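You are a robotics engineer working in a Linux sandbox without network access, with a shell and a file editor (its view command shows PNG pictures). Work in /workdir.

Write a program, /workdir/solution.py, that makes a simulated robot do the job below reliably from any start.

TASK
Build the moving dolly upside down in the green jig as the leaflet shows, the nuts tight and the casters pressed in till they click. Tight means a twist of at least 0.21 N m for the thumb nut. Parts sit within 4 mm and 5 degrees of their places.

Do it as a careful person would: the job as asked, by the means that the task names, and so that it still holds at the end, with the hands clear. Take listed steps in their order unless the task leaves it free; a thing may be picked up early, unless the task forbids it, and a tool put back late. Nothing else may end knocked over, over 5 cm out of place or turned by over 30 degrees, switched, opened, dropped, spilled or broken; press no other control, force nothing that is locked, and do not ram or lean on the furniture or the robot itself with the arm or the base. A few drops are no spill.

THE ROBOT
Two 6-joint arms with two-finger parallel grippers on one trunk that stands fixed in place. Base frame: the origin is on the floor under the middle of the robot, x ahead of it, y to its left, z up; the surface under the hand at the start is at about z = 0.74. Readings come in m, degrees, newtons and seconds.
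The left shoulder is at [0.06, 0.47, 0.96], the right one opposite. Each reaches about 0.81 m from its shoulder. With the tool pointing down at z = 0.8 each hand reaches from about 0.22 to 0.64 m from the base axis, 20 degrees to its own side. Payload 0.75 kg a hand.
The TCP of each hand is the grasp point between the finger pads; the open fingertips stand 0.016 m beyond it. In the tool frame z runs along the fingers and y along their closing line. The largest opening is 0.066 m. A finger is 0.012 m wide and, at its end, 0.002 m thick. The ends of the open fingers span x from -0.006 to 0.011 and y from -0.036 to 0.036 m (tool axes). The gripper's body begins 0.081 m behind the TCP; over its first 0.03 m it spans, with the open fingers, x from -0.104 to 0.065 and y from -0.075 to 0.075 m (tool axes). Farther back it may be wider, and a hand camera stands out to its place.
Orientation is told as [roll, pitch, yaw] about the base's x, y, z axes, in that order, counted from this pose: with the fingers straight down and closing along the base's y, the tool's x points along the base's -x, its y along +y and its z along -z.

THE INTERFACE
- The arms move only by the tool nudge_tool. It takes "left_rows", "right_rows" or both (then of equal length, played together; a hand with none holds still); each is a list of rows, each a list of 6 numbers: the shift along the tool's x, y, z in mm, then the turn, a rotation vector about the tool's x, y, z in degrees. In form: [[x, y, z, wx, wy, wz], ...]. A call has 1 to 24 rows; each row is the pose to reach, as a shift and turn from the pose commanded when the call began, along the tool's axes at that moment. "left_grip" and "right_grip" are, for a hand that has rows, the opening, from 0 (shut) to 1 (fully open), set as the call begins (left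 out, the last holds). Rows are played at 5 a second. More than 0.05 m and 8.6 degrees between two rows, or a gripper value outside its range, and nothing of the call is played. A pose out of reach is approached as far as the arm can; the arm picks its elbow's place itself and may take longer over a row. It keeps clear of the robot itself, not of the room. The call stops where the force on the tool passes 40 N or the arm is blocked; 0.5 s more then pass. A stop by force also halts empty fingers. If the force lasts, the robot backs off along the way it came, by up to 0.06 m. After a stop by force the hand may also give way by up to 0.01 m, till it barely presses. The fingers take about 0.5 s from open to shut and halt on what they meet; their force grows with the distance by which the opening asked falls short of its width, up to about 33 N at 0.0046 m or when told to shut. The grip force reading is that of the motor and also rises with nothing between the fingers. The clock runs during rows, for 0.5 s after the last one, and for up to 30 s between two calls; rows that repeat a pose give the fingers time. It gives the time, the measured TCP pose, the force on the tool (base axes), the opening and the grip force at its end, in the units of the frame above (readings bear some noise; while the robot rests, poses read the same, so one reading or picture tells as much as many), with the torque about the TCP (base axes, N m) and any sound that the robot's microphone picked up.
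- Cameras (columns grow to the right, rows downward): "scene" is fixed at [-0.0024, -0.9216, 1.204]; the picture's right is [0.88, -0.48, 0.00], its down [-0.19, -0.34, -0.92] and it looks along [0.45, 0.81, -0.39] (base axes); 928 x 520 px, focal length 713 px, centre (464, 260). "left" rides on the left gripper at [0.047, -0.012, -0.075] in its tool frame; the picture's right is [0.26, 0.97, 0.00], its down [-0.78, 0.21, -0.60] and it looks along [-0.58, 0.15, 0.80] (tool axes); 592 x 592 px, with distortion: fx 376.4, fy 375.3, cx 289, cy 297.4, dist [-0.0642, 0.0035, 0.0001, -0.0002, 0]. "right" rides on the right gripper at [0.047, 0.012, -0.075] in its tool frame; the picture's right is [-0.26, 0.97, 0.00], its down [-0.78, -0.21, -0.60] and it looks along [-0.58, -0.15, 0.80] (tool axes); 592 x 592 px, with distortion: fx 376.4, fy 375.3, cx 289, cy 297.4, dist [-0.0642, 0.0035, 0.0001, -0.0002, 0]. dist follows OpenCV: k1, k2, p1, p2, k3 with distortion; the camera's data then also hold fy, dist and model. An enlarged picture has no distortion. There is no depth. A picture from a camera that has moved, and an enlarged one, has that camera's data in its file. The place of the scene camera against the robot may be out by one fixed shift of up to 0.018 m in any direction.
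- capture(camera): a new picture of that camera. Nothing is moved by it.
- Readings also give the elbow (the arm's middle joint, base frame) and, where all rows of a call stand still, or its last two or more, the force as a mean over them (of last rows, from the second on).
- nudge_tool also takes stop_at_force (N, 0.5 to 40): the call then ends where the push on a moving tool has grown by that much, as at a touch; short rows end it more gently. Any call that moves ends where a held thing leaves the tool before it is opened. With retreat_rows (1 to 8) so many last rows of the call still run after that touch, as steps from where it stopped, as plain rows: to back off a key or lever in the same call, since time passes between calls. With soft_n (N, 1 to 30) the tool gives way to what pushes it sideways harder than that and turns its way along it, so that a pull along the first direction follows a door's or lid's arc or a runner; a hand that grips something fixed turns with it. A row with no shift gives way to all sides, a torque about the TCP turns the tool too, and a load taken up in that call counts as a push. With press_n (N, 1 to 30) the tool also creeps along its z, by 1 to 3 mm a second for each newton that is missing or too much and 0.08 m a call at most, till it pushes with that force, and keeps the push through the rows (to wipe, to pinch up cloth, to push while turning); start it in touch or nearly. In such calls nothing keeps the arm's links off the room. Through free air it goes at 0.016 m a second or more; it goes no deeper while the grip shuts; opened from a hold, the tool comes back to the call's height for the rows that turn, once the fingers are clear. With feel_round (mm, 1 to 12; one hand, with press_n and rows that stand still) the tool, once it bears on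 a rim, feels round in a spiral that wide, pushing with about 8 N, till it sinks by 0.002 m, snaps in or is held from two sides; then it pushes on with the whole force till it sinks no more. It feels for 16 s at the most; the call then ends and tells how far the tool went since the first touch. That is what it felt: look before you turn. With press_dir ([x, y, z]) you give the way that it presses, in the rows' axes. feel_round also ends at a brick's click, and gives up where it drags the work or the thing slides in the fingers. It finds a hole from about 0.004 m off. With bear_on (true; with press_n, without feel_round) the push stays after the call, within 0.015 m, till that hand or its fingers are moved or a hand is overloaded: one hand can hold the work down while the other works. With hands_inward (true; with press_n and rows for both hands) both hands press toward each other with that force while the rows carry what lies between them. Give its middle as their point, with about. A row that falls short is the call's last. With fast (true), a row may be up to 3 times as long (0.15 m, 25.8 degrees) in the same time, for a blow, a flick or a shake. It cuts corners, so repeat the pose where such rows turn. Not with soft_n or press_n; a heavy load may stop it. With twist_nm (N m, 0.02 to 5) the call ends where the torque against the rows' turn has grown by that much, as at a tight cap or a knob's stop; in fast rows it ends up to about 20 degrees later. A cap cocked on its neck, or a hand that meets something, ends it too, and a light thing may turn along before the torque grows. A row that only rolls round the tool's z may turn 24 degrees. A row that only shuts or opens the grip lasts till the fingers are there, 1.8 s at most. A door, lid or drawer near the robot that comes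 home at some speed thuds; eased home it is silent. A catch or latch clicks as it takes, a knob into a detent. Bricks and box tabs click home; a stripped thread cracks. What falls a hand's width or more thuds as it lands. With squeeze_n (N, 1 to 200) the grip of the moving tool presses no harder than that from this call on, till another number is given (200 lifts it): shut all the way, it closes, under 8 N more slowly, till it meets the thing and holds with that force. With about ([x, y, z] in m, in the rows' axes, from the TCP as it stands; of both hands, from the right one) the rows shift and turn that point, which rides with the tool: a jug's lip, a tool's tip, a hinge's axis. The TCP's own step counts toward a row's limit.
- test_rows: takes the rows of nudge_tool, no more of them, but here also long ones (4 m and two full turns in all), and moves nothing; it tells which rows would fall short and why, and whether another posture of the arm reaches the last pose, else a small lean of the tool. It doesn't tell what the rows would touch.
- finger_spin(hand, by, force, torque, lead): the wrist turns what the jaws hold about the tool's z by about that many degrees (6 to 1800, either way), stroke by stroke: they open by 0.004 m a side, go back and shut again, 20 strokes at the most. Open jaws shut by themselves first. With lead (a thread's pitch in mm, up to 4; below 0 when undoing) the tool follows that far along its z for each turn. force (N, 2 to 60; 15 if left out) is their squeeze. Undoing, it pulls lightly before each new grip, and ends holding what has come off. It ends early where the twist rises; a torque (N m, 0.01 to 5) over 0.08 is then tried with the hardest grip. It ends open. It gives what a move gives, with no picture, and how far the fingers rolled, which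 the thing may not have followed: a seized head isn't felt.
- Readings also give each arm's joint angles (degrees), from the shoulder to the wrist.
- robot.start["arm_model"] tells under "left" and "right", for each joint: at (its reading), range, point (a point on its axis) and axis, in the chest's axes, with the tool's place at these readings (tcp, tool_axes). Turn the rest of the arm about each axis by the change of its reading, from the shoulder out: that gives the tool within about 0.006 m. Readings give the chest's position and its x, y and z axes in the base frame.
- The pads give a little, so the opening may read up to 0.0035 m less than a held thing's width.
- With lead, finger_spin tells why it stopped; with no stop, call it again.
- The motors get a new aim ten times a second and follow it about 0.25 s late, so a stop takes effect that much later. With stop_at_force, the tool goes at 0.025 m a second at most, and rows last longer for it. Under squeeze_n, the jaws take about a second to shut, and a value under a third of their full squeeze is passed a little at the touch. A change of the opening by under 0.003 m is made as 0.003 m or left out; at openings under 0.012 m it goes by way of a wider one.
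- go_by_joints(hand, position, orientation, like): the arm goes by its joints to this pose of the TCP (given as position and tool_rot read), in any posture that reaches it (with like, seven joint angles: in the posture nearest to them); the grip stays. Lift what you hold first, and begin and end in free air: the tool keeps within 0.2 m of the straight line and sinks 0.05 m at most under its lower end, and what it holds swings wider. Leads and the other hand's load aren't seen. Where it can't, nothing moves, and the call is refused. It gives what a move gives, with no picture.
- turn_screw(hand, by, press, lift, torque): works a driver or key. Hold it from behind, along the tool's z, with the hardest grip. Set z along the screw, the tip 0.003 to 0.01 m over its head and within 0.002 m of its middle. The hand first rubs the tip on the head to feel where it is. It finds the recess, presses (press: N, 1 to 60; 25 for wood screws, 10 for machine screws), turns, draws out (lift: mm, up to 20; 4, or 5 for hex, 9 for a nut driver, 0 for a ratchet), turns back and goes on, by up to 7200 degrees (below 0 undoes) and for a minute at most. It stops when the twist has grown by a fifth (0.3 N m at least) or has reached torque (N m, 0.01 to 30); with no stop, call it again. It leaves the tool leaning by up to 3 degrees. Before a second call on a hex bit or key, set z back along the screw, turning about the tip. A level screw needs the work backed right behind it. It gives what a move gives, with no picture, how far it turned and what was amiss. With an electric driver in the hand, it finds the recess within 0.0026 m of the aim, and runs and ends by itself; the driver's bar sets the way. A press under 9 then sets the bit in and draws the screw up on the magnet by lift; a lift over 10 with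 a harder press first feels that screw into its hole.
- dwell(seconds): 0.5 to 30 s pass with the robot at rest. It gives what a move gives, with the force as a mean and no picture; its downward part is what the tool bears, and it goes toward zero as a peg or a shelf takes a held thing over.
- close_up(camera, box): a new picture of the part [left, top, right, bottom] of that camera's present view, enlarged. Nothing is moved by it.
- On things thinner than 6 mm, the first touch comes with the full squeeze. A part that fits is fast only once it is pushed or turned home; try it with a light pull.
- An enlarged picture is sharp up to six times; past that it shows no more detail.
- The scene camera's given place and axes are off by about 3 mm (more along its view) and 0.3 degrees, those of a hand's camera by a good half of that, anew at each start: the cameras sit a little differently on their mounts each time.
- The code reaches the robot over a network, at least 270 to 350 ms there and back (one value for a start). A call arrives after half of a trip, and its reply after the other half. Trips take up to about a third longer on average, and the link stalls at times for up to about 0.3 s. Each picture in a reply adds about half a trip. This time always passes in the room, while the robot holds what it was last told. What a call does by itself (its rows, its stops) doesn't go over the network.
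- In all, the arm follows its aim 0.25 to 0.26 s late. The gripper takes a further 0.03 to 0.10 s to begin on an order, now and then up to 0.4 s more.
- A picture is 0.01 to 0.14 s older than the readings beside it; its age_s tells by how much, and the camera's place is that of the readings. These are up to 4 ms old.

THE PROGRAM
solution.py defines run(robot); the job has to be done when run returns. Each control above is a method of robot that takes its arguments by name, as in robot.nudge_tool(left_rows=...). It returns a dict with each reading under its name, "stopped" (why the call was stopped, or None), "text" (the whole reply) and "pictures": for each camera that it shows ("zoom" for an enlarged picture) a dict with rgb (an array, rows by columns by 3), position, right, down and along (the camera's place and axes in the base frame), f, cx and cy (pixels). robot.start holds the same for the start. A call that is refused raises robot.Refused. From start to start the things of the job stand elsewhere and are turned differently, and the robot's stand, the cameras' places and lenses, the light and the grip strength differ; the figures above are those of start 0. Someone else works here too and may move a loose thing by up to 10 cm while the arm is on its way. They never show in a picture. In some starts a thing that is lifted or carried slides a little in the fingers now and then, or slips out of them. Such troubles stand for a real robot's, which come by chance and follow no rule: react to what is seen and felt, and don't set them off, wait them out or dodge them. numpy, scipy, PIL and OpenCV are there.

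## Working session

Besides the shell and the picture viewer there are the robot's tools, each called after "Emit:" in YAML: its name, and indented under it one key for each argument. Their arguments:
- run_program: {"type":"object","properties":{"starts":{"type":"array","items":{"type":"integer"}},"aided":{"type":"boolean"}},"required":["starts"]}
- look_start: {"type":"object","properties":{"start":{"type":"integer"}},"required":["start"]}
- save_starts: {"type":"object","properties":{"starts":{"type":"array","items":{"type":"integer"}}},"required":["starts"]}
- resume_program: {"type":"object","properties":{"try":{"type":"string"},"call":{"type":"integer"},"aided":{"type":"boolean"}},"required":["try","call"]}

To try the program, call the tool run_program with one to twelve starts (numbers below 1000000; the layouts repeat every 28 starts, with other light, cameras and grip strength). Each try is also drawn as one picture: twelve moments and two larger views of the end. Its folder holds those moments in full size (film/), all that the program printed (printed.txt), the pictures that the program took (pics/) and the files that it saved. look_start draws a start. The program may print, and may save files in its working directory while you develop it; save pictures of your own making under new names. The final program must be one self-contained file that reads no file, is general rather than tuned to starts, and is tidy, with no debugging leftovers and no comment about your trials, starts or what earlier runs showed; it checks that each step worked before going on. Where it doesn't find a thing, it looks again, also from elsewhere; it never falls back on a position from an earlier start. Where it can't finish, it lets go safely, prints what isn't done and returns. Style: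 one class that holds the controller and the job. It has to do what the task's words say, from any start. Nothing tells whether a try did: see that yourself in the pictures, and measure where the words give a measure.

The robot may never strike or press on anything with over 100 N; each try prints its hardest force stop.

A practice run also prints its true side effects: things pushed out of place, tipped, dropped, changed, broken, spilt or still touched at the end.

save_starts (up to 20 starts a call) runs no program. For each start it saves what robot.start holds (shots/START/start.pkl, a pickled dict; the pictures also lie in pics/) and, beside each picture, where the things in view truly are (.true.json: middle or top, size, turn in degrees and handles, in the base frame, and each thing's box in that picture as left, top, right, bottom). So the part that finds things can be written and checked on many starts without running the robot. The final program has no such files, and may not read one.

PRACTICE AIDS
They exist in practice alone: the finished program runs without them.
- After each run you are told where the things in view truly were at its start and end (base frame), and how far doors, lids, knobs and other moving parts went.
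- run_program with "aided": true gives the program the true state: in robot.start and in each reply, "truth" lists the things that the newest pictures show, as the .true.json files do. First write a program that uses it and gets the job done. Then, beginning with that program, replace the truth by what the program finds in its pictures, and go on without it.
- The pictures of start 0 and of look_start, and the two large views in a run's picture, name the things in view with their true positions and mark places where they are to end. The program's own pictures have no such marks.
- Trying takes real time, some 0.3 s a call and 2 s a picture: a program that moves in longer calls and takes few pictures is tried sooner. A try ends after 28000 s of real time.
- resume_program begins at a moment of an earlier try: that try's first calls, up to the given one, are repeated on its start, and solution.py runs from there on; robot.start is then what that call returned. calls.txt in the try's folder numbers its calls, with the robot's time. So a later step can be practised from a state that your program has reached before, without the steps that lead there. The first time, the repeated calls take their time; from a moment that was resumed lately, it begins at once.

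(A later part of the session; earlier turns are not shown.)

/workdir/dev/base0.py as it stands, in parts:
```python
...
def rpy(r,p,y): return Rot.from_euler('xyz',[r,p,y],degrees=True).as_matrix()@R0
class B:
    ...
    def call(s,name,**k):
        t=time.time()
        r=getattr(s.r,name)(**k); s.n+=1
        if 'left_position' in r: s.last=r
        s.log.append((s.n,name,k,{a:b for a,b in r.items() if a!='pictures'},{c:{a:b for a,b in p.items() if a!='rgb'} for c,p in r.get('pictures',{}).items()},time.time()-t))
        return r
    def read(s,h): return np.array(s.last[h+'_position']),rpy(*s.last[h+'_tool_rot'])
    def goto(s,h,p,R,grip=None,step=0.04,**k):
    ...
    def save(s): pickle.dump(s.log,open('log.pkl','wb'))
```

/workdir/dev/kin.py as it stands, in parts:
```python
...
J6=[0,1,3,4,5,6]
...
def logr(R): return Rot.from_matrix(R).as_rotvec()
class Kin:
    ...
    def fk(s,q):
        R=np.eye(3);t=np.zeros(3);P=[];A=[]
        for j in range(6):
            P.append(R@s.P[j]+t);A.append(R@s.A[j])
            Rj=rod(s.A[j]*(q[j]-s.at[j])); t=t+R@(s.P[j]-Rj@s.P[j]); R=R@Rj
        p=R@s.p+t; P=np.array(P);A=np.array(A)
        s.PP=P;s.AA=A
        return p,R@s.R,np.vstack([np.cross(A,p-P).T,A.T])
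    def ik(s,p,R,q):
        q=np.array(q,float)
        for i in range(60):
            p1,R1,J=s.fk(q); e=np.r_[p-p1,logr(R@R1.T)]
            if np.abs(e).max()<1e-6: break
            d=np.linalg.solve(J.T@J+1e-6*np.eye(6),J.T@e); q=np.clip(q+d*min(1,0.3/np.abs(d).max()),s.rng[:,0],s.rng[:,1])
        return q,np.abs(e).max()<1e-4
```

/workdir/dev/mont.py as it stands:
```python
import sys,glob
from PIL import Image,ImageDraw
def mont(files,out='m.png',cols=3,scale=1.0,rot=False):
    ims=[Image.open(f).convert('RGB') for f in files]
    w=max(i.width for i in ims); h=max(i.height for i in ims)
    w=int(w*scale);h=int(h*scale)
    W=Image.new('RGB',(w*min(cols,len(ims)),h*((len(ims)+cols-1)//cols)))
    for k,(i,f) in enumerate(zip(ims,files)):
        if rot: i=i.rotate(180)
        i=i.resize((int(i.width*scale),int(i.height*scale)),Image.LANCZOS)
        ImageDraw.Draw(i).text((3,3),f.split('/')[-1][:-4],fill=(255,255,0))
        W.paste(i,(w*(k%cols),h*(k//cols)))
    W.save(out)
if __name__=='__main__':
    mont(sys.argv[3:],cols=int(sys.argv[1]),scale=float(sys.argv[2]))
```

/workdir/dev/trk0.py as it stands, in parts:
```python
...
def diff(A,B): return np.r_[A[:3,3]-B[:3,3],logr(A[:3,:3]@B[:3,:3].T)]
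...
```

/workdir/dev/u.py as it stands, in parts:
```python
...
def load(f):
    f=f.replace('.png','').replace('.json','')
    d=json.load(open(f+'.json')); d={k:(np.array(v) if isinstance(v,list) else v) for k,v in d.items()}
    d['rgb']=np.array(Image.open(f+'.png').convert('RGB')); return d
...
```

Emit:
run_program:
  starts: [1,6]

```text
start 1: the program ran to its end; ended at 161 s after 145 calls; force stops 0; side effects: none; picture: runs/006_start1/film.png
truly, at the start (base frame, m): middle slat middle [0.625, -0.126, 0.759], turned -3.0 degrees; carpeted rail middle [0.379, -0.32, 0.767], turned -90.0 degrees; long board middle [0.495, 0.145, 0.749], turned 1.0 degrees; carpeted rail middle [0.514, 0.36, 0.767], turned 51.0 degrees; long board middle [0.473, 0.223, 0.749], turned 2.0 degrees; washer middle [0.36, -0.493, 0.757], turned -90.0 degrees; washer middle [0.42, -0.493, 0.757], turned -90.0 degrees; washer middle [0.48, -0.493, 0.757], turned -90.0 degrees; washer middle [0.524, -0.495, 0.753], turned -90.0 degrees; thumb nut middle [0.63, -0.283, 0.747], turned -17.0 degrees; caster middle [0.545, -0.293, 0.755], turned -92.0 degrees; thumb nut middle [0.429, -0.443, 0.747], turned 120.0 degrees; caster middle [0.284, -0.465, 0.755], turned -34.0 degrees; thumb nut middle [0.62, -0.494, 0.747], turned 113.0 degrees; caster middle [0.622, -0.389, 0.755], turned -4.0 degrees; thumb nut middle [0.533, -0.454, 0.747], turned 163.0 degrees
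truly, at the end (base frame, m): middle slat middle [0.625, -0.126, 0.759], turned -3.0 degrees; carpeted rail middle [0.379, -0.32, 0.767], turned -90.0 degrees; long board middle [0.495, 0.145, 0.749], turned 1.0 degrees; carpeted rail middle [0.514, 0.36, 0.767], turned 51.0 degrees; long board middle [0.473, 0.223, 0.749], turned 2.0 degrees; washer middle [0.36, -0.493, 0.757], turned -90.0 degrees; washer middle [0.42, -0.493, 0.757], turned -90.0 degrees; washer middle [0.48, -0.493, 0.757], turned -90.0 degrees; washer middle [0.524, -0.495, 0.753], turned -90.0 degrees; thumb nut middle [0.63, -0.283, 0.747], turned -17.0 degrees; caster middle [0.545, -0.293, 0.755], turned -92.0 degrees; thumb nut middle [0.429, -0.443, 0.747], turned 120.0 degrees; caster middle [0.284, -0.465, 0.755], turned -34.0 degrees; thumb nut middle [0.62, -0.494, 0.747], turned 113.0 degrees; caster middle [0.622, -0.389, 0.755], turned -4.0 degrees; thumb nut middle [0.533, -0.454, 0.747], turned 163.0 degrees

start 6: the program ran to its end; ended at 51 s after 30 calls; force stops 0; side effects: none; picture: runs/006_start6/film.png
truly, at the start (base frame, m): middle slat middle [0.622, -0.071, 0.759], turned 5.0 degrees; carpeted rail middle [0.401, -0.314, 0.767], turned -90.0 degrees; long board middle [0.438, 0.137, 0.749], turned -5.0 degrees; carpeted rail middle [0.456, 0.333, 0.767], turned -75.0 degrees; long board middle [0.475, 0.228, 0.749], turned -3.0 degrees; washer middle [0.36, -0.493, 0.757], turned -90.0 degrees; washer middle [0.42, -0.493, 0.757], turned -90.0 degrees; washer middle [0.48, -0.493, 0.757], turned -90.0 degrees; washer middle [0.524, -0.497, 0.753], turned -85.0 degrees; thumb nut middle [0.732, -0.37, 0.747], turned 28.0 degrees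; caster middle [0.363, -0.225, 0.771], turned 78.0 degrees; thumb nut middle [0.605, -0.226, 0.747], turned 179.0 degrees; caster middle [0.637, -0.488, 0.755], turned 75.0 degrees; thumb nut middle [0.419, -0.444, 0.747], turned 129.0 degrees; caster middle [0.516, -0.44, 0.755], turned -98.0 degrees; thumb nut middle [0.62, -0.306, 0.747], turned -50.0 degrees
truly, at the end (base frame, m): middle slat middle [0.622, -0.071, 0.759], turned 5.0 degrees; carpeted rail middle [0.401, -0.314, 0.767], turned -90.0 degrees; long board middle [0.438, 0.137, 0.749], turned -5.0 degrees; carpeted rail middle [0.456, 0.333, 0.767], turned -75.0 degrees; long board middle [0.475, 0.228, 0.749], turned -3.0 degrees; washer middle [0.36, -0.493, 0.757], turned -90.0 degrees; washer middle [0.42, -0.493, 0.757], turned -90.0 degrees; washer middle [0.48, -0.493, 0.757], turned -90.0 degrees; washer middle [0.524, -0.497, 0.753], turned -85.0 degrees; thumb nut middle [0.732, -0.37, 0.747], turned 28.0 degrees; caster middle [0.363, -0.225, 0.771], turned 78.0 degrees; thumb nut middle [0.605, -0.226, 0.747], turned 179.0 degrees; caster middle [0.637, -0.488, 0.755], turned 75.0 degrees; thumb nut middle [0.419, -0.444, 0.747], turned 129.0 degrees; caster middle [0.516, -0.44, 0.755], turned -98.0 degrees; thumb nut middle [0.62, -0.306, 0.747], turned -50.0 degrees
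1 0.066 0.0 20.9
0.75 0.05 0.1 23.4
0.45 0.03 0.1 25.9
0.2 0.013 0.1 28.3
0 0.0 25.5 30.5
```

```bash
cd /workdir; python3 - <<'E'
import pickle,numpy as np,cv2
o=pickle.load(open('runs/006_start1/out.pkl','rb'))
im=np.full((800,1500,3),255,np.uint8)
for k,seg in enumerate([o[:71],o[71:]]):
    C=np.array([x[0] for x in seg]);Q=np.array([x[1] for x in seg])
    for j in range(6):
        s=100 if j==0 else 50
        f=lambda c,q:(int(250*j+125+(c-C[:,j].mean())*s),int(400*k+200-(q-C[:,j].mean())*s))
        cv2.line(im,f(C[:,j].min(),C[:,j].min()),f(C[:,j].max(),C[:,j].max()),(200,200,200))
        for i in range(len(C)):
            col=[(255,0,0),(0,160,0),(0,0,255),(0,0,0)][int(np.searchsorted([14,32,40],i,'right'))]
            cv2.circle(im,f(C[i,j],Q[i,j]),2,col,-1)
            if i: cv2.line(im,f(C[i-1,j],Q[i-1,j]),f(C[i,j],Q[i,j]),col)
    print(np.round(seg[-1][1]-seg[-2][1],2),np.diff([x[2] for x in seg])[:8])
    E=C-Q
    for a,b in[(10,14),(28,32),(37,40),(66,70)]: print(E[a:b].mean(0).round(2),E[a:b].std(0).round(2))
cv2.imwrite('m2.png',im)
E
python3 dev/mont.py 2 1 runs/006_start6/pics/*zoom.png
```

```text
[-0.03 -0.11  0.12 -0.   -0.01 -0.03] [1.  1.1 1.  1.1 1.1 1.1 1.  1. ]
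[ 0.36  0.08 -0.26  0.67 -0.21  0.05] [0.06 0.05 0.03 0.12 0.09 0.18]
[-0.24 -1.37  0.77  0.26 -0.52 -0.34] [0.05 0.07 0.16 0.13 0.17 0.13]
[ 0.41  0.25 -0.48  0.69  0.11  0.05] [0.03 0.02 0.04 0.13 0.12 0.06]
[-0.45 -1.26  0.38  0.4   0.19 -0.82] [0.02 0.02 0.02 0.07 0.06 0.08]
[-0.11 -0.1   0.06 -0.07 -0.03 -0.1 ] [1.  1.  1.  1.  1.  1.1 1.  1.1]
[ 0.15 -0.21  0.05  0.69 -0.21 -0.09] [0.04 0.1  0.18 0.12 0.19 0.11]
[-0.48 -2.16  1.03  0.21 -0.47 -0.52] [0.03 0.11 0.21 0.03 0.14 0.18]
[ 0.22 -0.46  0.45  0.54 -0.33  0.12] [0.08 0.25 0.36 0.12 0.22 0.03]
[-0.39 -2.03  0.84  0.09 -0.5  -0.52] [0.02 0.08 0.1  0.07 0.24 0.23]
```

View /workdir/m2.png

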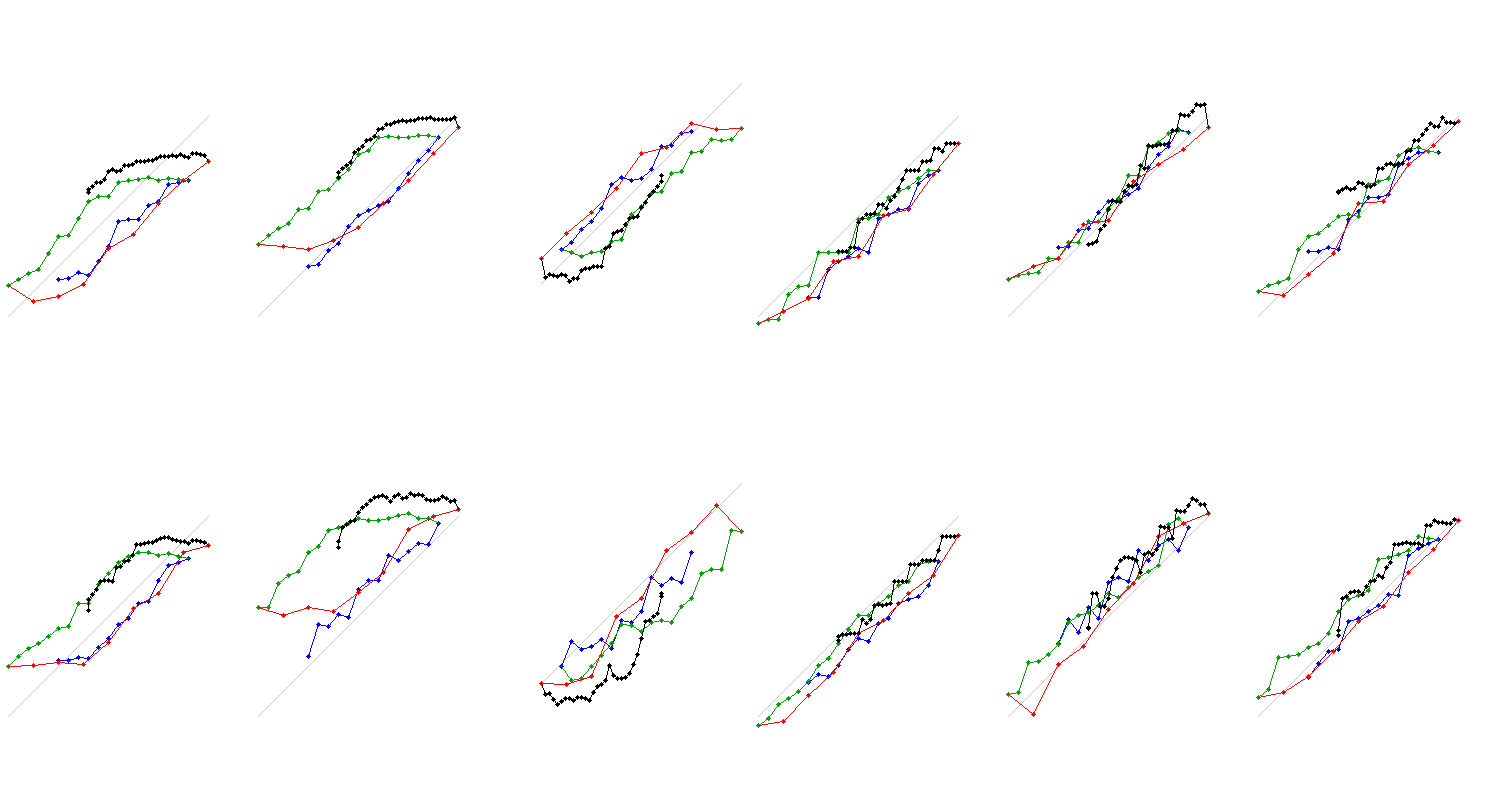

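View /workdir/m.png

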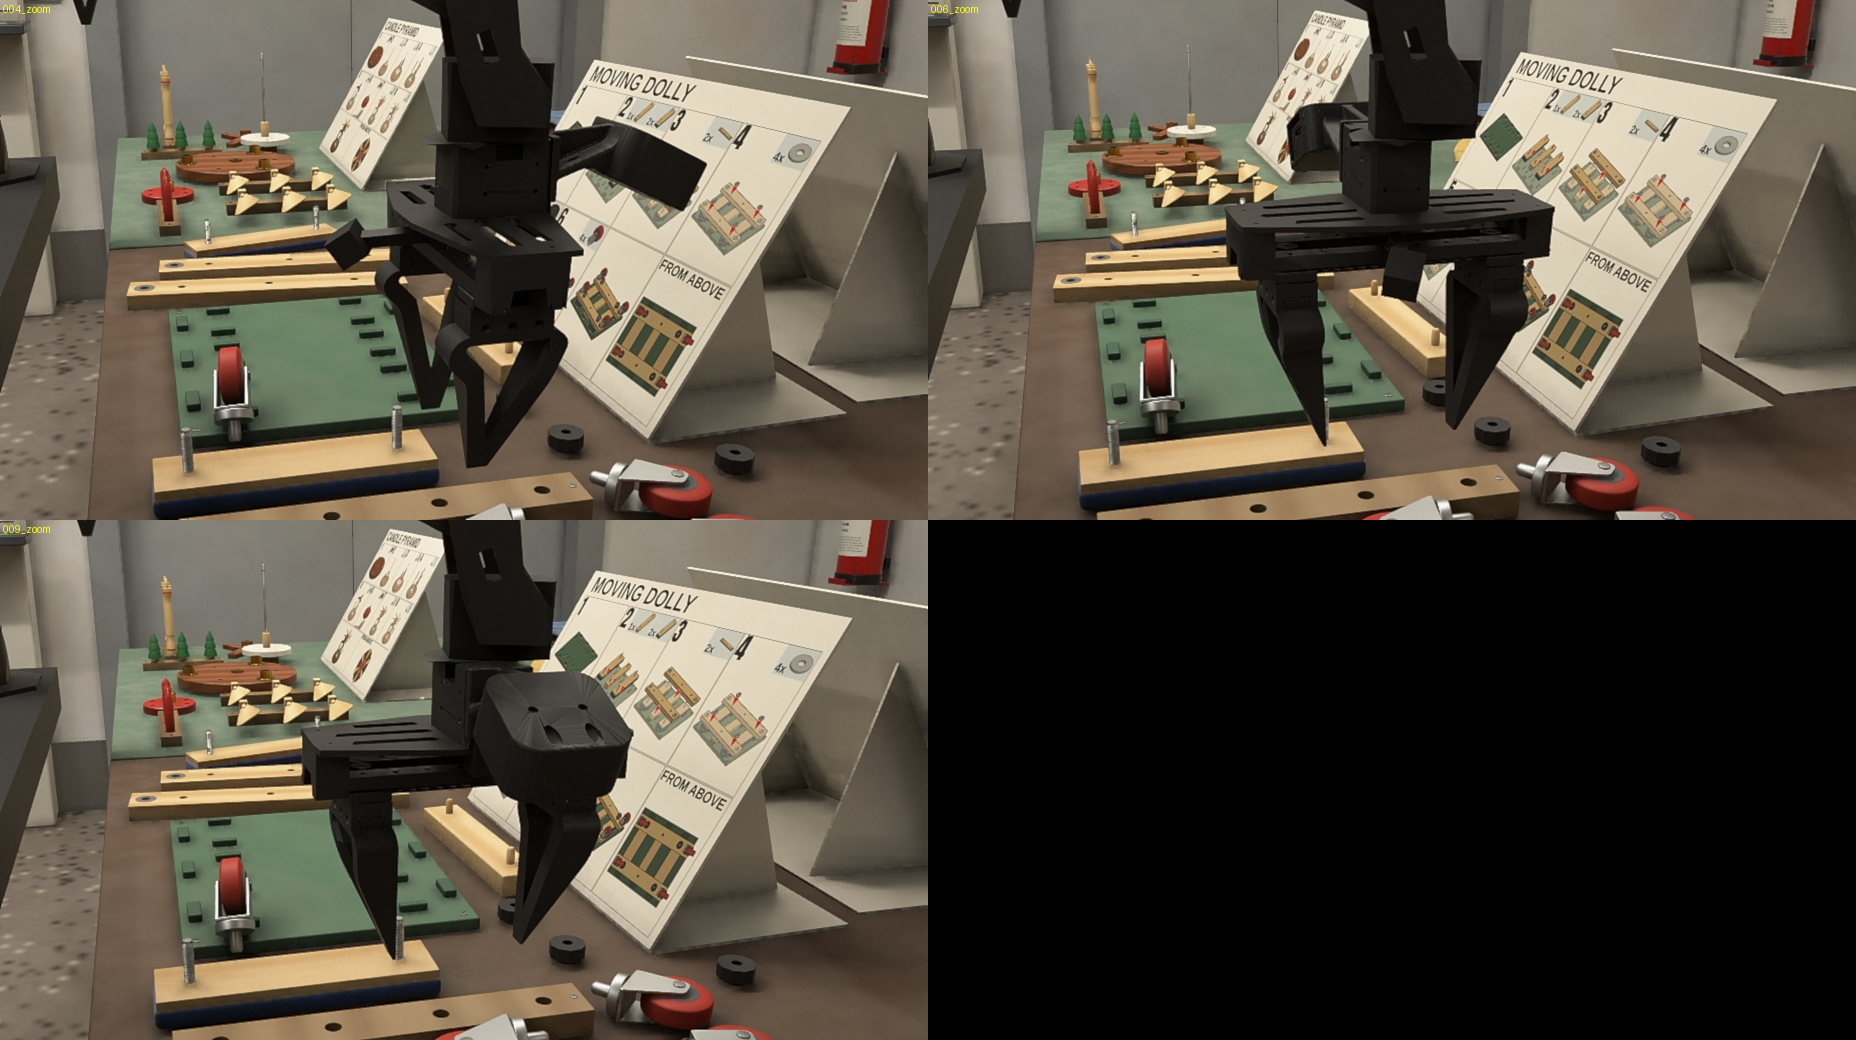

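```bash
cd /workdir; python3 - <<'E'
import pickle,numpy as np,sys
sys.path.insert(0,'dev')
from kin import *; from base0 import *
np.set_printoptions(precision=2,suppress=True,linewidth=190,sign=' ',floatmode='fixed')
o=pickle.load(open('runs/006_start1/out.pkl','rb')); log=pickle.load(open('runs/006_start1/log.pkl','rb'))
T={l[3].get('t'):l[3] for l in log}; K=Kin(log[0][3],'right')
for c,q,t in o[71+8:71+24]+o[71+38:71+71:2]:
    r=T[t]; qj=np.array(r['right_joint angles'])[J6]; p,R,_=K.fk(np.radians(qj))
    print(c[:2],np.array(r['right_joint angles'])[J6].round(1).tolist(),q,((np.array(r['right_position'])-p)*1000).round(1).tolist(),r['right_ft_force'],r['right_ft_torque'])
E
```

```text
[ 0.90  1.80] [39.2, 51.8, 47.9, 1.2, 82.8, 40.1] [ 0.73  2.43 -2.50  1.16  2.51  1.65] [0.2, 0.2, 0.7] [-15.1, -14.6, 0.4] [-0.03, -0.13, 0.14]
[ 1.00  2.00] [39.3, 51.8, 47.8, 1.5, 82.8, 40.1] [ 0.75  2.32 -2.32  1.45  2.32  1.62] [0.4, -0.6, 0.3] [-6.2, -5.9, 1.0] [-0.15, 0.03, 0.14]
[ 1.10  2.20] [39.4, 51.9, 47.8, 1.6, 83.0, 40.9] [ 0.96  2.50 -2.45  1.53  2.61  2.42] [-0.2, 0.2, 0.2] [-12.1, -10.9, 0.3] [-0.01, -0.16, 0.09]
[ 1.20  2.40] [39.6, 52.0, 47.8, 1.6, 83.0, 41.0] [ 1.11  2.66 -2.53  1.60  2.73  2.56] [-0.2, -0.1, -0.0] [-11.8, -11.2, 1.5] [-0.11, 0.04, 0.12]
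[ 1.30  2.60] [39.6, 52.1, 47.8, 1.9, 83.0, 41.1] [ 1.14  2.64 -2.36  1.82  2.52  2.66] [-0.0, 0.1, 0.2] [-12.7, -11.6, 0.7] [0.03, -0.09, 0.12]
[ 1.40  2.80] [39.7, 52.4, 47.5, 2.3, 83.3, 41.2] [ 1.18  3.06 -2.85  2.30  2.99  2.74] [0.2, -0.1, 0.1] [-15.4, -14.1, 0.0] [0.02, -0.14, 0.14]
[ 1.30  2.60] [39.7, 52.5, 47.2, 2.3, 83.5, 41.2] [ 1.20  3.16 -3.14  2.30  3.16  2.76] [0.1, 0.0, -0.0] [-14.9, -14.5, 0.8] [0.02, -0.17, -0.02]
[ 1.20  2.40] [39.7, 52.6, 47.1, 2.3, 83.4, 41.2] [ 1.23  3.16 -3.09  2.24  3.04  2.80] [-0.3, -0.2, 0.3] [-5.0, -3.6, 1.4] [-0.04, 0.13, 0.06]
[ 1.10  2.20] [39.7, 52.6, 47.5, 1.9, 82.5, 41.0] [ 1.21  3.25 -2.86  1.90  2.22  2.51] [-0.0, 0.0, 0.3] [9.7, 9.3, 0.1] [-0.02, 0.15, -0.1]
[ 1.00  2.00] [39.7, 52.6, 47.7, 1.9, 82.4, 40.8] [ 1.24  3.22 -2.63  1.82  2.09  2.45] [0.0, 0.1, 0.4] [10.3, 10.0, -0.1] [0.02, 0.09, -0.12]
[ 0.90  1.80] [39.7, 52.6, 47.8, 1.7, 82.4, 40.8] [ 1.24  3.16 -2.41  1.60  1.98  2.37] [0.0, 0.0, 0.3] [13.0, 10.5, -1.2] [0.0, 0.13, -0.09]
[ 0.80  1.60] [39.7, 52.6, 48.1, 1.5, 82.3, 40.8] [ 1.20  3.11 -2.01  1.45  1.77  2.34] [0.2, -0.1, 0.4] [0.5, 2.0, -2.1] [0.14, -0.03, -0.08]
[ 0.70  1.40] [39.6, 52.5, 48.2, 1.2, 82.0, 40.2] [ 1.13  3.11 -2.03  1.22  1.57  1.72] [-0.2, 0.3, -0.0] [5.6, 5.8, -2.5] [0.06, 0.05, -0.11]
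[ 0.60  1.20] [39.5, 52.5, 48.1, 1.2, 82.0, 40.1] [ 1.03  3.15 -2.15  1.21  1.65  1.61] [-0.4, 0.1, -0.3] [7.0, 7.3, -2.8] [0.08, 0.01, -0.17]
[ 0.50  1.00] [39.4, 52.5, 48.1, 1.0, 81.9, 39.9] [ 0.92  3.05 -1.98  0.94  1.42  1.55] [-0.2, -0.3, -0.2] [11.2, 10.4, -3.1] [0.05, 0.09, -0.17]
[ 0.40  0.80] [39.2, 52.4, 48.2, 0.7, 81.7, 39.8] [ 0.73  2.98 -1.93  0.65  1.28  1.31] [-0.3, -0.2, -0.3] [15.4, 12.8, -3.3] [0.03, 0.08, -0.1]
[ 1.35  2.70] [39.7, 52.6, 47.1, 2.1, 83.4, 41.0] [ 1.23  3.20 -3.21  2.01  3.06  2.54] [0.1, 0.1, 0.5] [-4.3, -4.8, 1.9] [-0.11, 0.03, 0.13]
[ 1.56  3.12] [39.8, 52.9, 47.0, 2.8, 83.7, 41.5] [ 1.34  3.52 -3.42  2.81  3.44  3.14] [-0.1, 0.4, 0.8] [-15.9, -14.4, -0.6] [0.03, -0.17, 0.15]
[ 1.48  2.96] [39.8, 52.9, 46.9, 2.8, 83.8, 41.5] [ 1.36  3.56 -3.52  2.80  3.52  3.07] [-0.1, 0.6, 0.5] [-13.7, -11.8, -0.3] [0.1, -0.04, 0.07]
[ 1.40  2.80] [39.9, 53.0, 46.6, 2.5, 83.8, 41.5] [ 1.33  3.54 -3.55  2.52  3.42  3.07] [0.2, -0.7, 0.3] [-4.7, -4.0, 0.8] [0.0, 0.13, -0.09]
[ 1.32  2.64] [39.9, 53.0, 46.6, 2.3, 83.8, 41.5] [ 1.35  3.52 -3.50  2.31  3.30  3.02] [0.2, -0.4, 0.2] [-9.4, -8.3, -0.3] [0.11, -0.06, -0.12]
[ 1.24  2.48] [39.9, 53.0, 46.8, 2.3, 83.1, 41.1] [ 1.37  3.62 -3.47  2.32  2.76  2.63] [0.1, -0.3, 0.1] [3.9, 3.0, 0.9] [0.05, 0.03, -0.07]
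[ 1.16  2.32] [39.9, 53.0, 46.8, 2.3, 83.4, 41.1] [ 1.39  3.62 -3.49  2.23  2.98  2.66] [0.4, -0.2, 0.1] [-2.9, -1.4, 0.0] [0.14, -0.05, -0.07]
[ 1.08  2.16] [39.8, 53.0, 46.8, 1.9, 83.0, 41.1] [ 1.36  3.57 -3.37  1.90  2.54  2.67] [-0.4, 0.4, 0.0] [11.5, 9.8, 0.1] [-0.03, 0.18, -0.03]
[ 1.00  2.00] [39.8, 53.0, 47.1, 1.9, 82.8, 41.1] [ 1.34  3.63 -3.22  1.89  2.48  2.65] [-0.2, 0.3, 0.3] [13.9, 11.4, -0.9] [-0.04, 0.14, -0.08]
[ 0.92  1.84] [39.8, 53.0, 47.3, 1.5, 82.6, 40.7] [ 1.32  3.49 -2.84  1.45  2.07  2.28] [0.2, 0.2, 0.6] [12.8, 12.0, -0.4] [0.04, 0.11, -0.15]
[ 0.84  1.68] [39.7, 52.9, 47.3, 1.5, 82.7, 40.5] [ 1.21  3.61 -3.10  1.43  2.37  1.97] [0.4, -0.0, -0.2] [7.2, 6.4, -2.6] [0.12, -0.08, -0.11]
[ 0.76  1.52] [39.7, 52.9, 47.3, 1.5, 82.7, 40.4] [ 1.15  3.57 -3.08  1.42  2.38  1.91] [0.7, -0.5, 0.1] [10.1, 10.0, -1.4] [0.07, 0.05, -0.13]
[ 0.68  1.36] [39.5, 52.9, 47.3, 1.1, 82.7, 40.3] [ 1.09  3.43 -2.81  1.07  2.16  1.80] [-0.4, 0.6, 0.2] [13.9, 11.7, -2.9] [-0.12, 0.06, -0.07]
[ 0.60  1.20] [39.4, 52.8, 47.8, 0.9, 82.1, 40.1] [ 0.96  3.29 -2.30  0.87  1.56  1.70] [-0.2, 0.4, 0.5] [17.4, 14.8, -2.9] [-0.02, 0.18, -0.06]
[ 0.52  1.04] [39.4, 52.4, 48.4, 0.9, 81.7, 40.1] [ 0.95  3.09 -1.93  0.86  1.40  1.68] [-0.3, 0.2, -0.3] [12.3, 11.0, -3.2] [0.11, -0.03, -0.14]
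[ 0.44  0.88] [39.3, 52.4, 48.4, 0.9, 82.1, 39.9] [ 0.82  2.98 -1.79  0.83  1.65  1.55] [0.1, -0.1, 0.1] [5.3, 6.1, -4.9] [0.1, -0.04, -0.12]
[ 0.40  0.80] [39.2, 52.0, 48.8, 0.8, 81.4, 39.3] [ 0.66  2.58 -1.40  0.72  0.95  0.82] [0.5, -0.5, 0.1] [11.2, 10.5, -1.9] [0.11, 0.03, -0.13]
```

```bash
cd /workdir; cat > solution.py <<'E'
import sys; sys.path.insert(0,'/workdir/dev')
from base0 import *
from kin import *
np.set_printoptions(precision=2,suppress=True,linewidth=190,sign=' ',floatmode='fixed')
def run(robot):
    b=B(robot); b.log.append((0,'start',{}, {a:v for a,v in robot.start.items() if a!='pictures'},{},0))
    h='right'; K=Kin(robot.start,h); f=open('out.txt','w'); rec=[]
    b.goto('left',[0.25,0.45,1.05],rpy(0,0,0))
    def q_read():
        qj=np.radians(b.last[h+'_joint angles'])[J6]; p,R,J=K.fk(qj); pr,Rr=b.read(h)
        W=np.diag([1e4]*3+[2000]*3); e=np.r_[pr-p,logr(Rr@R.T)]
        return qj+np.linalg.solve(J.T@W@W@J+np.eye(6)*2000**2,J.T@W@W@e)
    def send(Q):
        p0,R0_=b.cmd[h]; rows=[]
        for q in Q:
            p,R,_=K.fk(q); rows.append([float(x) for x in np.r_[R0_.T@(p-p0)*1000,np.degrees(logr(R0_.T@R))]])
        b.call('nudge_tool',right_rows=rows); b.cmd[h]=(p,R); rec.append((np.array(Q),q_read(),b.last['t']))
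    x=robot.start['pictures']['scene']['position']; mode=0 if x[0]<-0.1 else 1 if x[1]<-1.3 else 2 if x[0]<0.1 else 3
    print(mode,file=f)
    d=np.radians([.32,.78,.55,.22,.15,.25])
    for P,o in [([0.37,-0.18,0.86],(0,0,0)),([0.52,-0.18,0.86],(0,0,40)),([0.37,0.02,0.86],(0,0,50)),([0.52,0.02,0.86],(22,-20,45)),([0.42,-0.45,0.86],(0,0,0)),([0.52,-0.08,0.86],(15,0,90))]:
        P=np.array(P); R=rpy(*o); b.goto(h,P+[0,0,.04],R); b.goto(h,P,R); qd=K.ik(P,R,q_read())[0]; qc=qd.copy(); last=np.sign(qd-K.ik(P+[0,0,.04],R,qd)[0])
        print('target',P,np.degrees(qd),file=f)
        for dz in [0,-.003,-.003,-.003,-.01]:
            P=P+[0,0,dz]; qd0=qd; qd=K.ik(P,R,qd)[0]; line=''
            for it in range(5 if dz==0 else 3):
                q=q_read(); e=qd-q
                if mode in(0,1):
                    if it>0 or dz!=0:
                        ew=np.where(np.abs(e[3:])>np.radians(.4),e[3:],(qd-qd0)[3:] if it==0 else 0); p,_,J=K.fk(q+np.r_[0,0,0,ew]); e=np.r_[np.linalg.solve(J[:3,:3],P-p),ew]
                    s=np.where(np.abs(e)>np.radians(.03),np.sign(e),0); flip=(s!=0)&(s!=last)
                    qc=qc+e*(s!=0)+flip*s*2*d*(1 if mode==0 else .75); last=np.where(s!=0,s,last)
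                    send([qc]*2)
                elif mode==2:
                    if it>0: qc=qc+e
                    else: qc=qc+qd-qd0
                    send([qc+d*a for a in (1.5,1.5,-1.4,-1.4,1.25,1.25,-1.1,-1.1,.9,.9,-.7,-.7,0)])
                else:
                    qc=qc+e; send([qc]*2)
                line+=' '+str((b.read(h)[0]-P)*1000)
            p1=b.read(h)[0]; b.call('dwell',seconds=1.5)
            print(line,'drift',(b.read(h)[0]-p1)*1000,file=f); rec.append((np.array([qc]),q_read(),b.last['t']))
    b.save(); pickle.dump(rec,open('out.pkl','wb')); f.close()
E
```

```text
(no output)
```

Emit:
run_program:
  starts: [1,2,3,6]

```text
start 1: the program crashed; ended at 114 s after 76 calls; force stops 0; side effects: none; picture: runs/007_start1/film.png
truly, at the start (base frame, m): middle slat middle [0.625, -0.126, 0.759], turned -3.0 degrees; carpeted rail middle [0.379, -0.32, 0.767], turned -90.0 degrees; long board middle [0.495, 0.145, 0.749], turned 1.0 degrees; carpeted rail middle [0.514, 0.36, 0.767], turned 51.0 degrees; long board middle [0.473, 0.223, 0.749], turned 2.0 degrees; washer middle [0.36, -0.493, 0.757], turned -90.0 degrees; washer middle [0.42, -0.493, 0.757], turned -90.0 degrees; washer middle [0.48, -0.493, 0.757], turned -90.0 degrees; washer middle [0.524, -0.495, 0.753], turned -90.0 degrees; thumb nut middle [0.63, -0.283, 0.747], turned -17.0 degrees; caster middle [0.545, -0.293, 0.755], turned -92.0 degrees; thumb nut middle [0.429, -0.443, 0.747], turned 120.0 degrees; caster middle [0.284, -0.465, 0.755], turned -34.0 degrees; thumb nut middle [0.62, -0.494, 0.747], turned 113.0 degrees; caster middle [0.622, -0.389, 0.755], turned -4.0 degrees; thumb nut middle [0.533, -0.454, 0.747], turned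 163.0 degrees
truly, at the end (base frame, m): middle slat middle [0.625, -0.126, 0.759], turned -3.0 degrees; carpeted rail middle [0.379, -0.32, 0.767], turned -90.0 degrees; long board middle [0.495, 0.145, 0.749], turned 1.0 degrees; carpeted rail middle [0.514, 0.36, 0.767], turned 51.0 degrees; long board middle [0.473, 0.223, 0.749], turned 2.0 degrees; washer middle [0.36, -0.493, 0.757], turned -90.0 degrees; washer middle [0.42, -0.493, 0.757], turned -90.0 degrees; washer middle [0.48, -0.493, 0.757], turned -90.0 degrees; washer middle [0.524, -0.495, 0.753], turned -90.0 degrees; thumb nut middle [0.63, -0.283, 0.747], turned -17.0 degrees; caster middle [0.545, -0.293, 0.755], turned -92.0 degrees; thumb nut middle [0.429, -0.443, 0.747], turned 120.0 degrees; caster middle [0.284, -0.465, 0.755], turned -34.0 degrees; thumb nut middle [0.62, -0.494, 0.747], turned 113.0 degrees; caster middle [0.622, -0.389, 0.755], turned -4.0 degrees; thumb nut middle [0.533, -0.454, 0.747], turned 163.0 degrees
Traceback (most recent call last):
  File "solution.py", line 33, in run
    send([qc]*2)
    ~~~~^^^^^^^^
  File "solution.py", line 17, in send
    b.call('nudge_tool',right_rows=rows); b.cmd[h]=(p,R); rec.append((np.array(Q),q_read(),b.last['t']))
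    ~~~~~~^^^^^^^^^^^^^^^^^^^^^^^^^^^^^^
  File "/workdir/dev/base0.py", line 11, in call
    r=getattr(s.r,name)(**k); s.n+=1
Refused: row 1 steps farther than a row can; nothing moved

start 2: the program crashed; ended at 115 s after 76 calls; force stops 0; side effects: none; picture: runs/007_start2/film.png
truly, at the start (base frame, m): middle slat middle [0.628, -0.096, 0.759], turned -177.0 degrees; carpeted rail middle [0.387, -0.32, 0.767], turned -83.0 degrees; long board middle [0.419, 0.115, 0.749], turned 179.0 degrees; carpeted rail middle [0.43, 0.383, 0.767], turned -108.0 degrees; long board middle [0.581, 0.245, 0.749], turned -11.0 degrees; washer middle [0.36, -0.493, 0.757], turned -90.0 degrees; washer middle [0.42, -0.491, 0.757], turned -88.0 degrees; washer middle [0.48, -0.493, 0.757], turned -90.0 degrees; washer middle [0.54, -0.493, 0.757], turned -90.0 degrees; thumb nut middle [0.625, -0.325, 0.747], turned 60.0 degrees; caster middle [0.292, -0.237, 0.755], turned 155.0 degrees; thumb nut middle [0.636, -0.251, 0.747], turned -74.0 degrees; caster middle [0.278, -0.423, 0.755], turned 162.0 degrees; thumb nut middle [0.529, -0.336, 0.747], turned 64.0 degrees; caster middle [0.594, -0.447, 0.755], turned 49.0 degrees; thumb nut middle [0.713, -0.507, 0.747], turned -4.0 degrees
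truly, at the end (base frame, m): middle slat middle [0.628, -0.096, 0.759], turned -177.0 degrees; carpeted rail middle [0.387, -0.32, 0.767], turned -83.0 degrees; long board middle [0.419, 0.115, 0.749], turned 179.0 degrees; carpeted rail middle [0.43, 0.383, 0.767], turned -108.0 degrees; long board middle [0.581, 0.245, 0.749], turned -11.0 degrees; washer middle [0.36, -0.493, 0.757], turned -90.0 degrees; washer middle [0.42, -0.491, 0.757], turned -88.0 degrees; washer middle [0.48, -0.493, 0.757], turned -90.0 degrees; washer middle [0.54, -0.493, 0.757], turned -90.0 degrees; thumb nut middle [0.625, -0.325, 0.747], turned 60.0 degrees; caster middle [0.292, -0.237, 0.755], turned 155.0 degrees; thumb nut middle [0.636, -0.251, 0.747], turned -74.0 degrees; caster middle [0.278, -0.423, 0.755], turned 162.0 degrees; thumb nut middle [0.529, -0.336, 0.747], turned 64.0 degrees; caster middle [0.594, -0.447, 0.755], turned 49.0 degrees; thumb nut middle [0.713, -0.507, 0.747], turned -4.0 degrees
Traceback (most recent call last):
  File "solution.py", line 33, in run
    send([qc]*2)
    ~~~~^^^^^^^^
  File "solution.py", line 17, in send
    b.call('nudge_tool',right_rows=rows); b.cmd[h]=(p,R); rec.append((np.array(Q),q_read(),b.last['t']))
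    ~~~~~~^^^^^^^^^^^^^^^^^^^^^^^^^^^^^^
  File "/workdir/dev/base0.py", line 11, in call
    r=getattr(s.r,name)(**k); s.n+=1
Refused: row 1 steps farther than a row can; nothing moved

start 3: the program crashed; ended at 232 s after 76 calls; force stops 0; side effects: none; picture: runs/007_start3/film.png
truly, at the start (base frame, m): middle slat middle [0.621, -0.078, 0.759], turned 0.0 degrees; carpeted rail middle [0.405, -0.306, 0.767], turned -90.0 degrees; long board middle [0.464, 0.135, 0.749], turned -7.0 degrees; carpeted rail middle [0.525, 0.321, 0.767], turned -81.0 degrees; long board middle [0.46, 0.225, 0.749], turned 0.0 degrees; washer middle [0.36, -0.493, 0.757], turned -90.0 degrees; washer middle [0.42, -0.492, 0.757], turned -88.0 degrees; washer middle [0.497, -0.496, 0.753], turned -91.0 degrees; washer middle [0.54, -0.493, 0.757], turned -90.0 degrees; thumb nut middle [0.711, -0.48, 0.747], turned -73.0 degrees; caster middle [0.281, -0.39, 0.755], turned 147.0 degrees; thumb nut middle [0.615, -0.287, 0.747], turned 118.0 degrees; caster middle [0.286, -0.475, 0.755], turned -119.0 degrees; thumb nut middle [0.594, -0.346, 0.747], turned -89.0 degrees; caster middle [0.698, -0.367, 0.755], turned 39.0 degrees; thumb nut middle [0.637, -0.464, 0.747], turned 82.0 degrees
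truly, at the end (base frame, m): middle slat middle [0.621, -0.078, 0.759], turned 0.0 degrees; carpeted rail middle [0.405, -0.306, 0.767], turned -90.0 degrees; long board middle [0.464, 0.135, 0.749], turned -7.0 degrees; carpeted rail middle [0.525, 0.321, 0.767], turned -81.0 degrees; long board middle [0.46, 0.225, 0.749], turned 0.0 degrees; washer middle [0.36, -0.493, 0.757], turned -90.0 degrees; washer middle [0.42, -0.492, 0.757], turned -88.0 degrees; washer middle [0.497, -0.496, 0.753], turned -91.0 degrees; washer middle [0.54, -0.493, 0.757], turned -90.0 degrees; thumb nut middle [0.711, -0.48, 0.747], turned -73.0 degrees; caster middle [0.281, -0.39, 0.755], turned 147.0 degrees; thumb nut middle [0.615, -0.287, 0.747], turned 118.0 degrees; caster middle [0.286, -0.475, 0.755], turned -119.0 degrees; thumb nut middle [0.594, -0.346, 0.747], turned -89.0 degrees; caster middle [0.698, -0.367, 0.755], turned 39.0 degrees; thumb nut middle [0.637, -0.464, 0.747], turned 82.0 degrees
Traceback (most recent call last):
  File "solution.py", line 37, in run
    send([qc+d*a for a in (1.5,1.5,-1.4,-1.4,1.25,1.25,-1.1,-1.1,.9,.9,-.7,-.7,0)])
    ~~~~^^^^^^^^^^^^^^^^^^^^^^^^^^^^^^^^^^^^^^^^^^^^^^^^^^^^^^^^^^^^^^^^^^^^^^^^^^^
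  File "solution.py", line 17, in send
    b.call('nudge_tool',right_rows=rows); b.cmd[h]=(p,R); rec.append((np.array(Q),q_read(),b.last['t']))
    ~~~~~~^^^^^^^^^^^^^^^^^^^^^^^^^^^^^^
  File "/workdir/dev/base0.py", line 11, in call
    r=getattr(s.r,name)(**k); s.n+=1
Refused: row 1 steps farther than a row can; nothing moved

start 6: the program crashed; ended at 118 s after 76 calls; force stops 0; side effects: none; picture: runs/007_start6/film.png
truly, at the start (base frame, m): middle slat middle [0.622, -0.071, 0.759], turned 5.0 degrees; carpeted rail middle [0.401, -0.314, 0.767], turned -90.0 degrees; long board middle [0.438, 0.137, 0.749], turned -5.0 degrees; carpeted rail middle [0.456, 0.333, 0.767], turned -75.0 degrees; long board middle [0.475, 0.228, 0.749], turned -3.0 degrees; washer middle [0.36, -0.493, 0.757], turned -90.0 degrees; washer middle [0.42, -0.493, 0.757], turned -90.0 degrees; washer middle [0.48, -0.493, 0.757], turned -90.0 degrees; washer middle [0.524, -0.497, 0.753], turned -85.0 degrees; thumb nut middle [0.732, -0.37, 0.747], turned 28.0 degrees; caster middle [0.363, -0.225, 0.771], turned 78.0 degrees; thumb nut middle [0.605, -0.226, 0.747], turned 179.0 degrees; caster middle [0.637, -0.488, 0.755], turned 75.0 degrees; thumb nut middle [0.419, -0.444, 0.747], turned 129.0 degrees; caster middle [0.516, -0.44, 0.755], turned -98.0 degrees; thumb nut middle [0.62, -0.306, 0.747], turned -50.0 degrees
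truly, at the end (base frame, m): middle slat middle [0.622, -0.071, 0.759], turned 5.0 degrees; carpeted rail middle [0.401, -0.314, 0.767], turned -90.0 degrees; long board middle [0.438, 0.137, 0.749], turned -5.0 degrees; carpeted rail middle [0.456, 0.333, 0.767], turned -75.0 degrees; long board middle [0.475, 0.228, 0.749], turned -3.0 degrees; washer middle [0.36, -0.493, 0.757], turned -90.0 degrees; washer middle [0.42, -0.493, 0.757], turned -90.0 degrees; washer middle [0.48, -0.493, 0.757], turned -90.0 degrees; washer middle [0.524, -0.497, 0.753], turned -85.0 degrees; thumb nut middle [0.732, -0.37, 0.747], turned 28.0 degrees; caster middle [0.363, -0.225, 0.771], turned 78.0 degrees; thumb nut middle [0.605, -0.226, 0.747], turned 179.0 degrees; caster middle [0.637, -0.488, 0.755], turned 75.0 degrees; thumb nut middle [0.419, -0.444, 0.747], turned 129.0 degrees; caster middle [0.516, -0.44, 0.755], turned -98.0 degrees; thumb nut middle [0.62, -0.306, 0.747], turned -50.0 degrees
Traceback (most recent call last):
  File "solution.py", line 39, in run
    qc=qc+e; send([qc]*2)
             ~~~~^^^^^^^^
  File "solution.py", line 17, in send
    b.call('nudge_tool',right_rows=rows); b.cmd[h]=(p,R); rec.append((np.array(Q),q_read(),b.last['t']))
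    ~~~~~~^^^^^^^^^^^^^^^^^^^^^^^^^^^^^^
  File "/workdir/dev/base0.py", line 11, in call
    r=getattr(s.r,name)(**k); s.n+=1
Refused: row 1 steps farther than a row can; nothing moved
```

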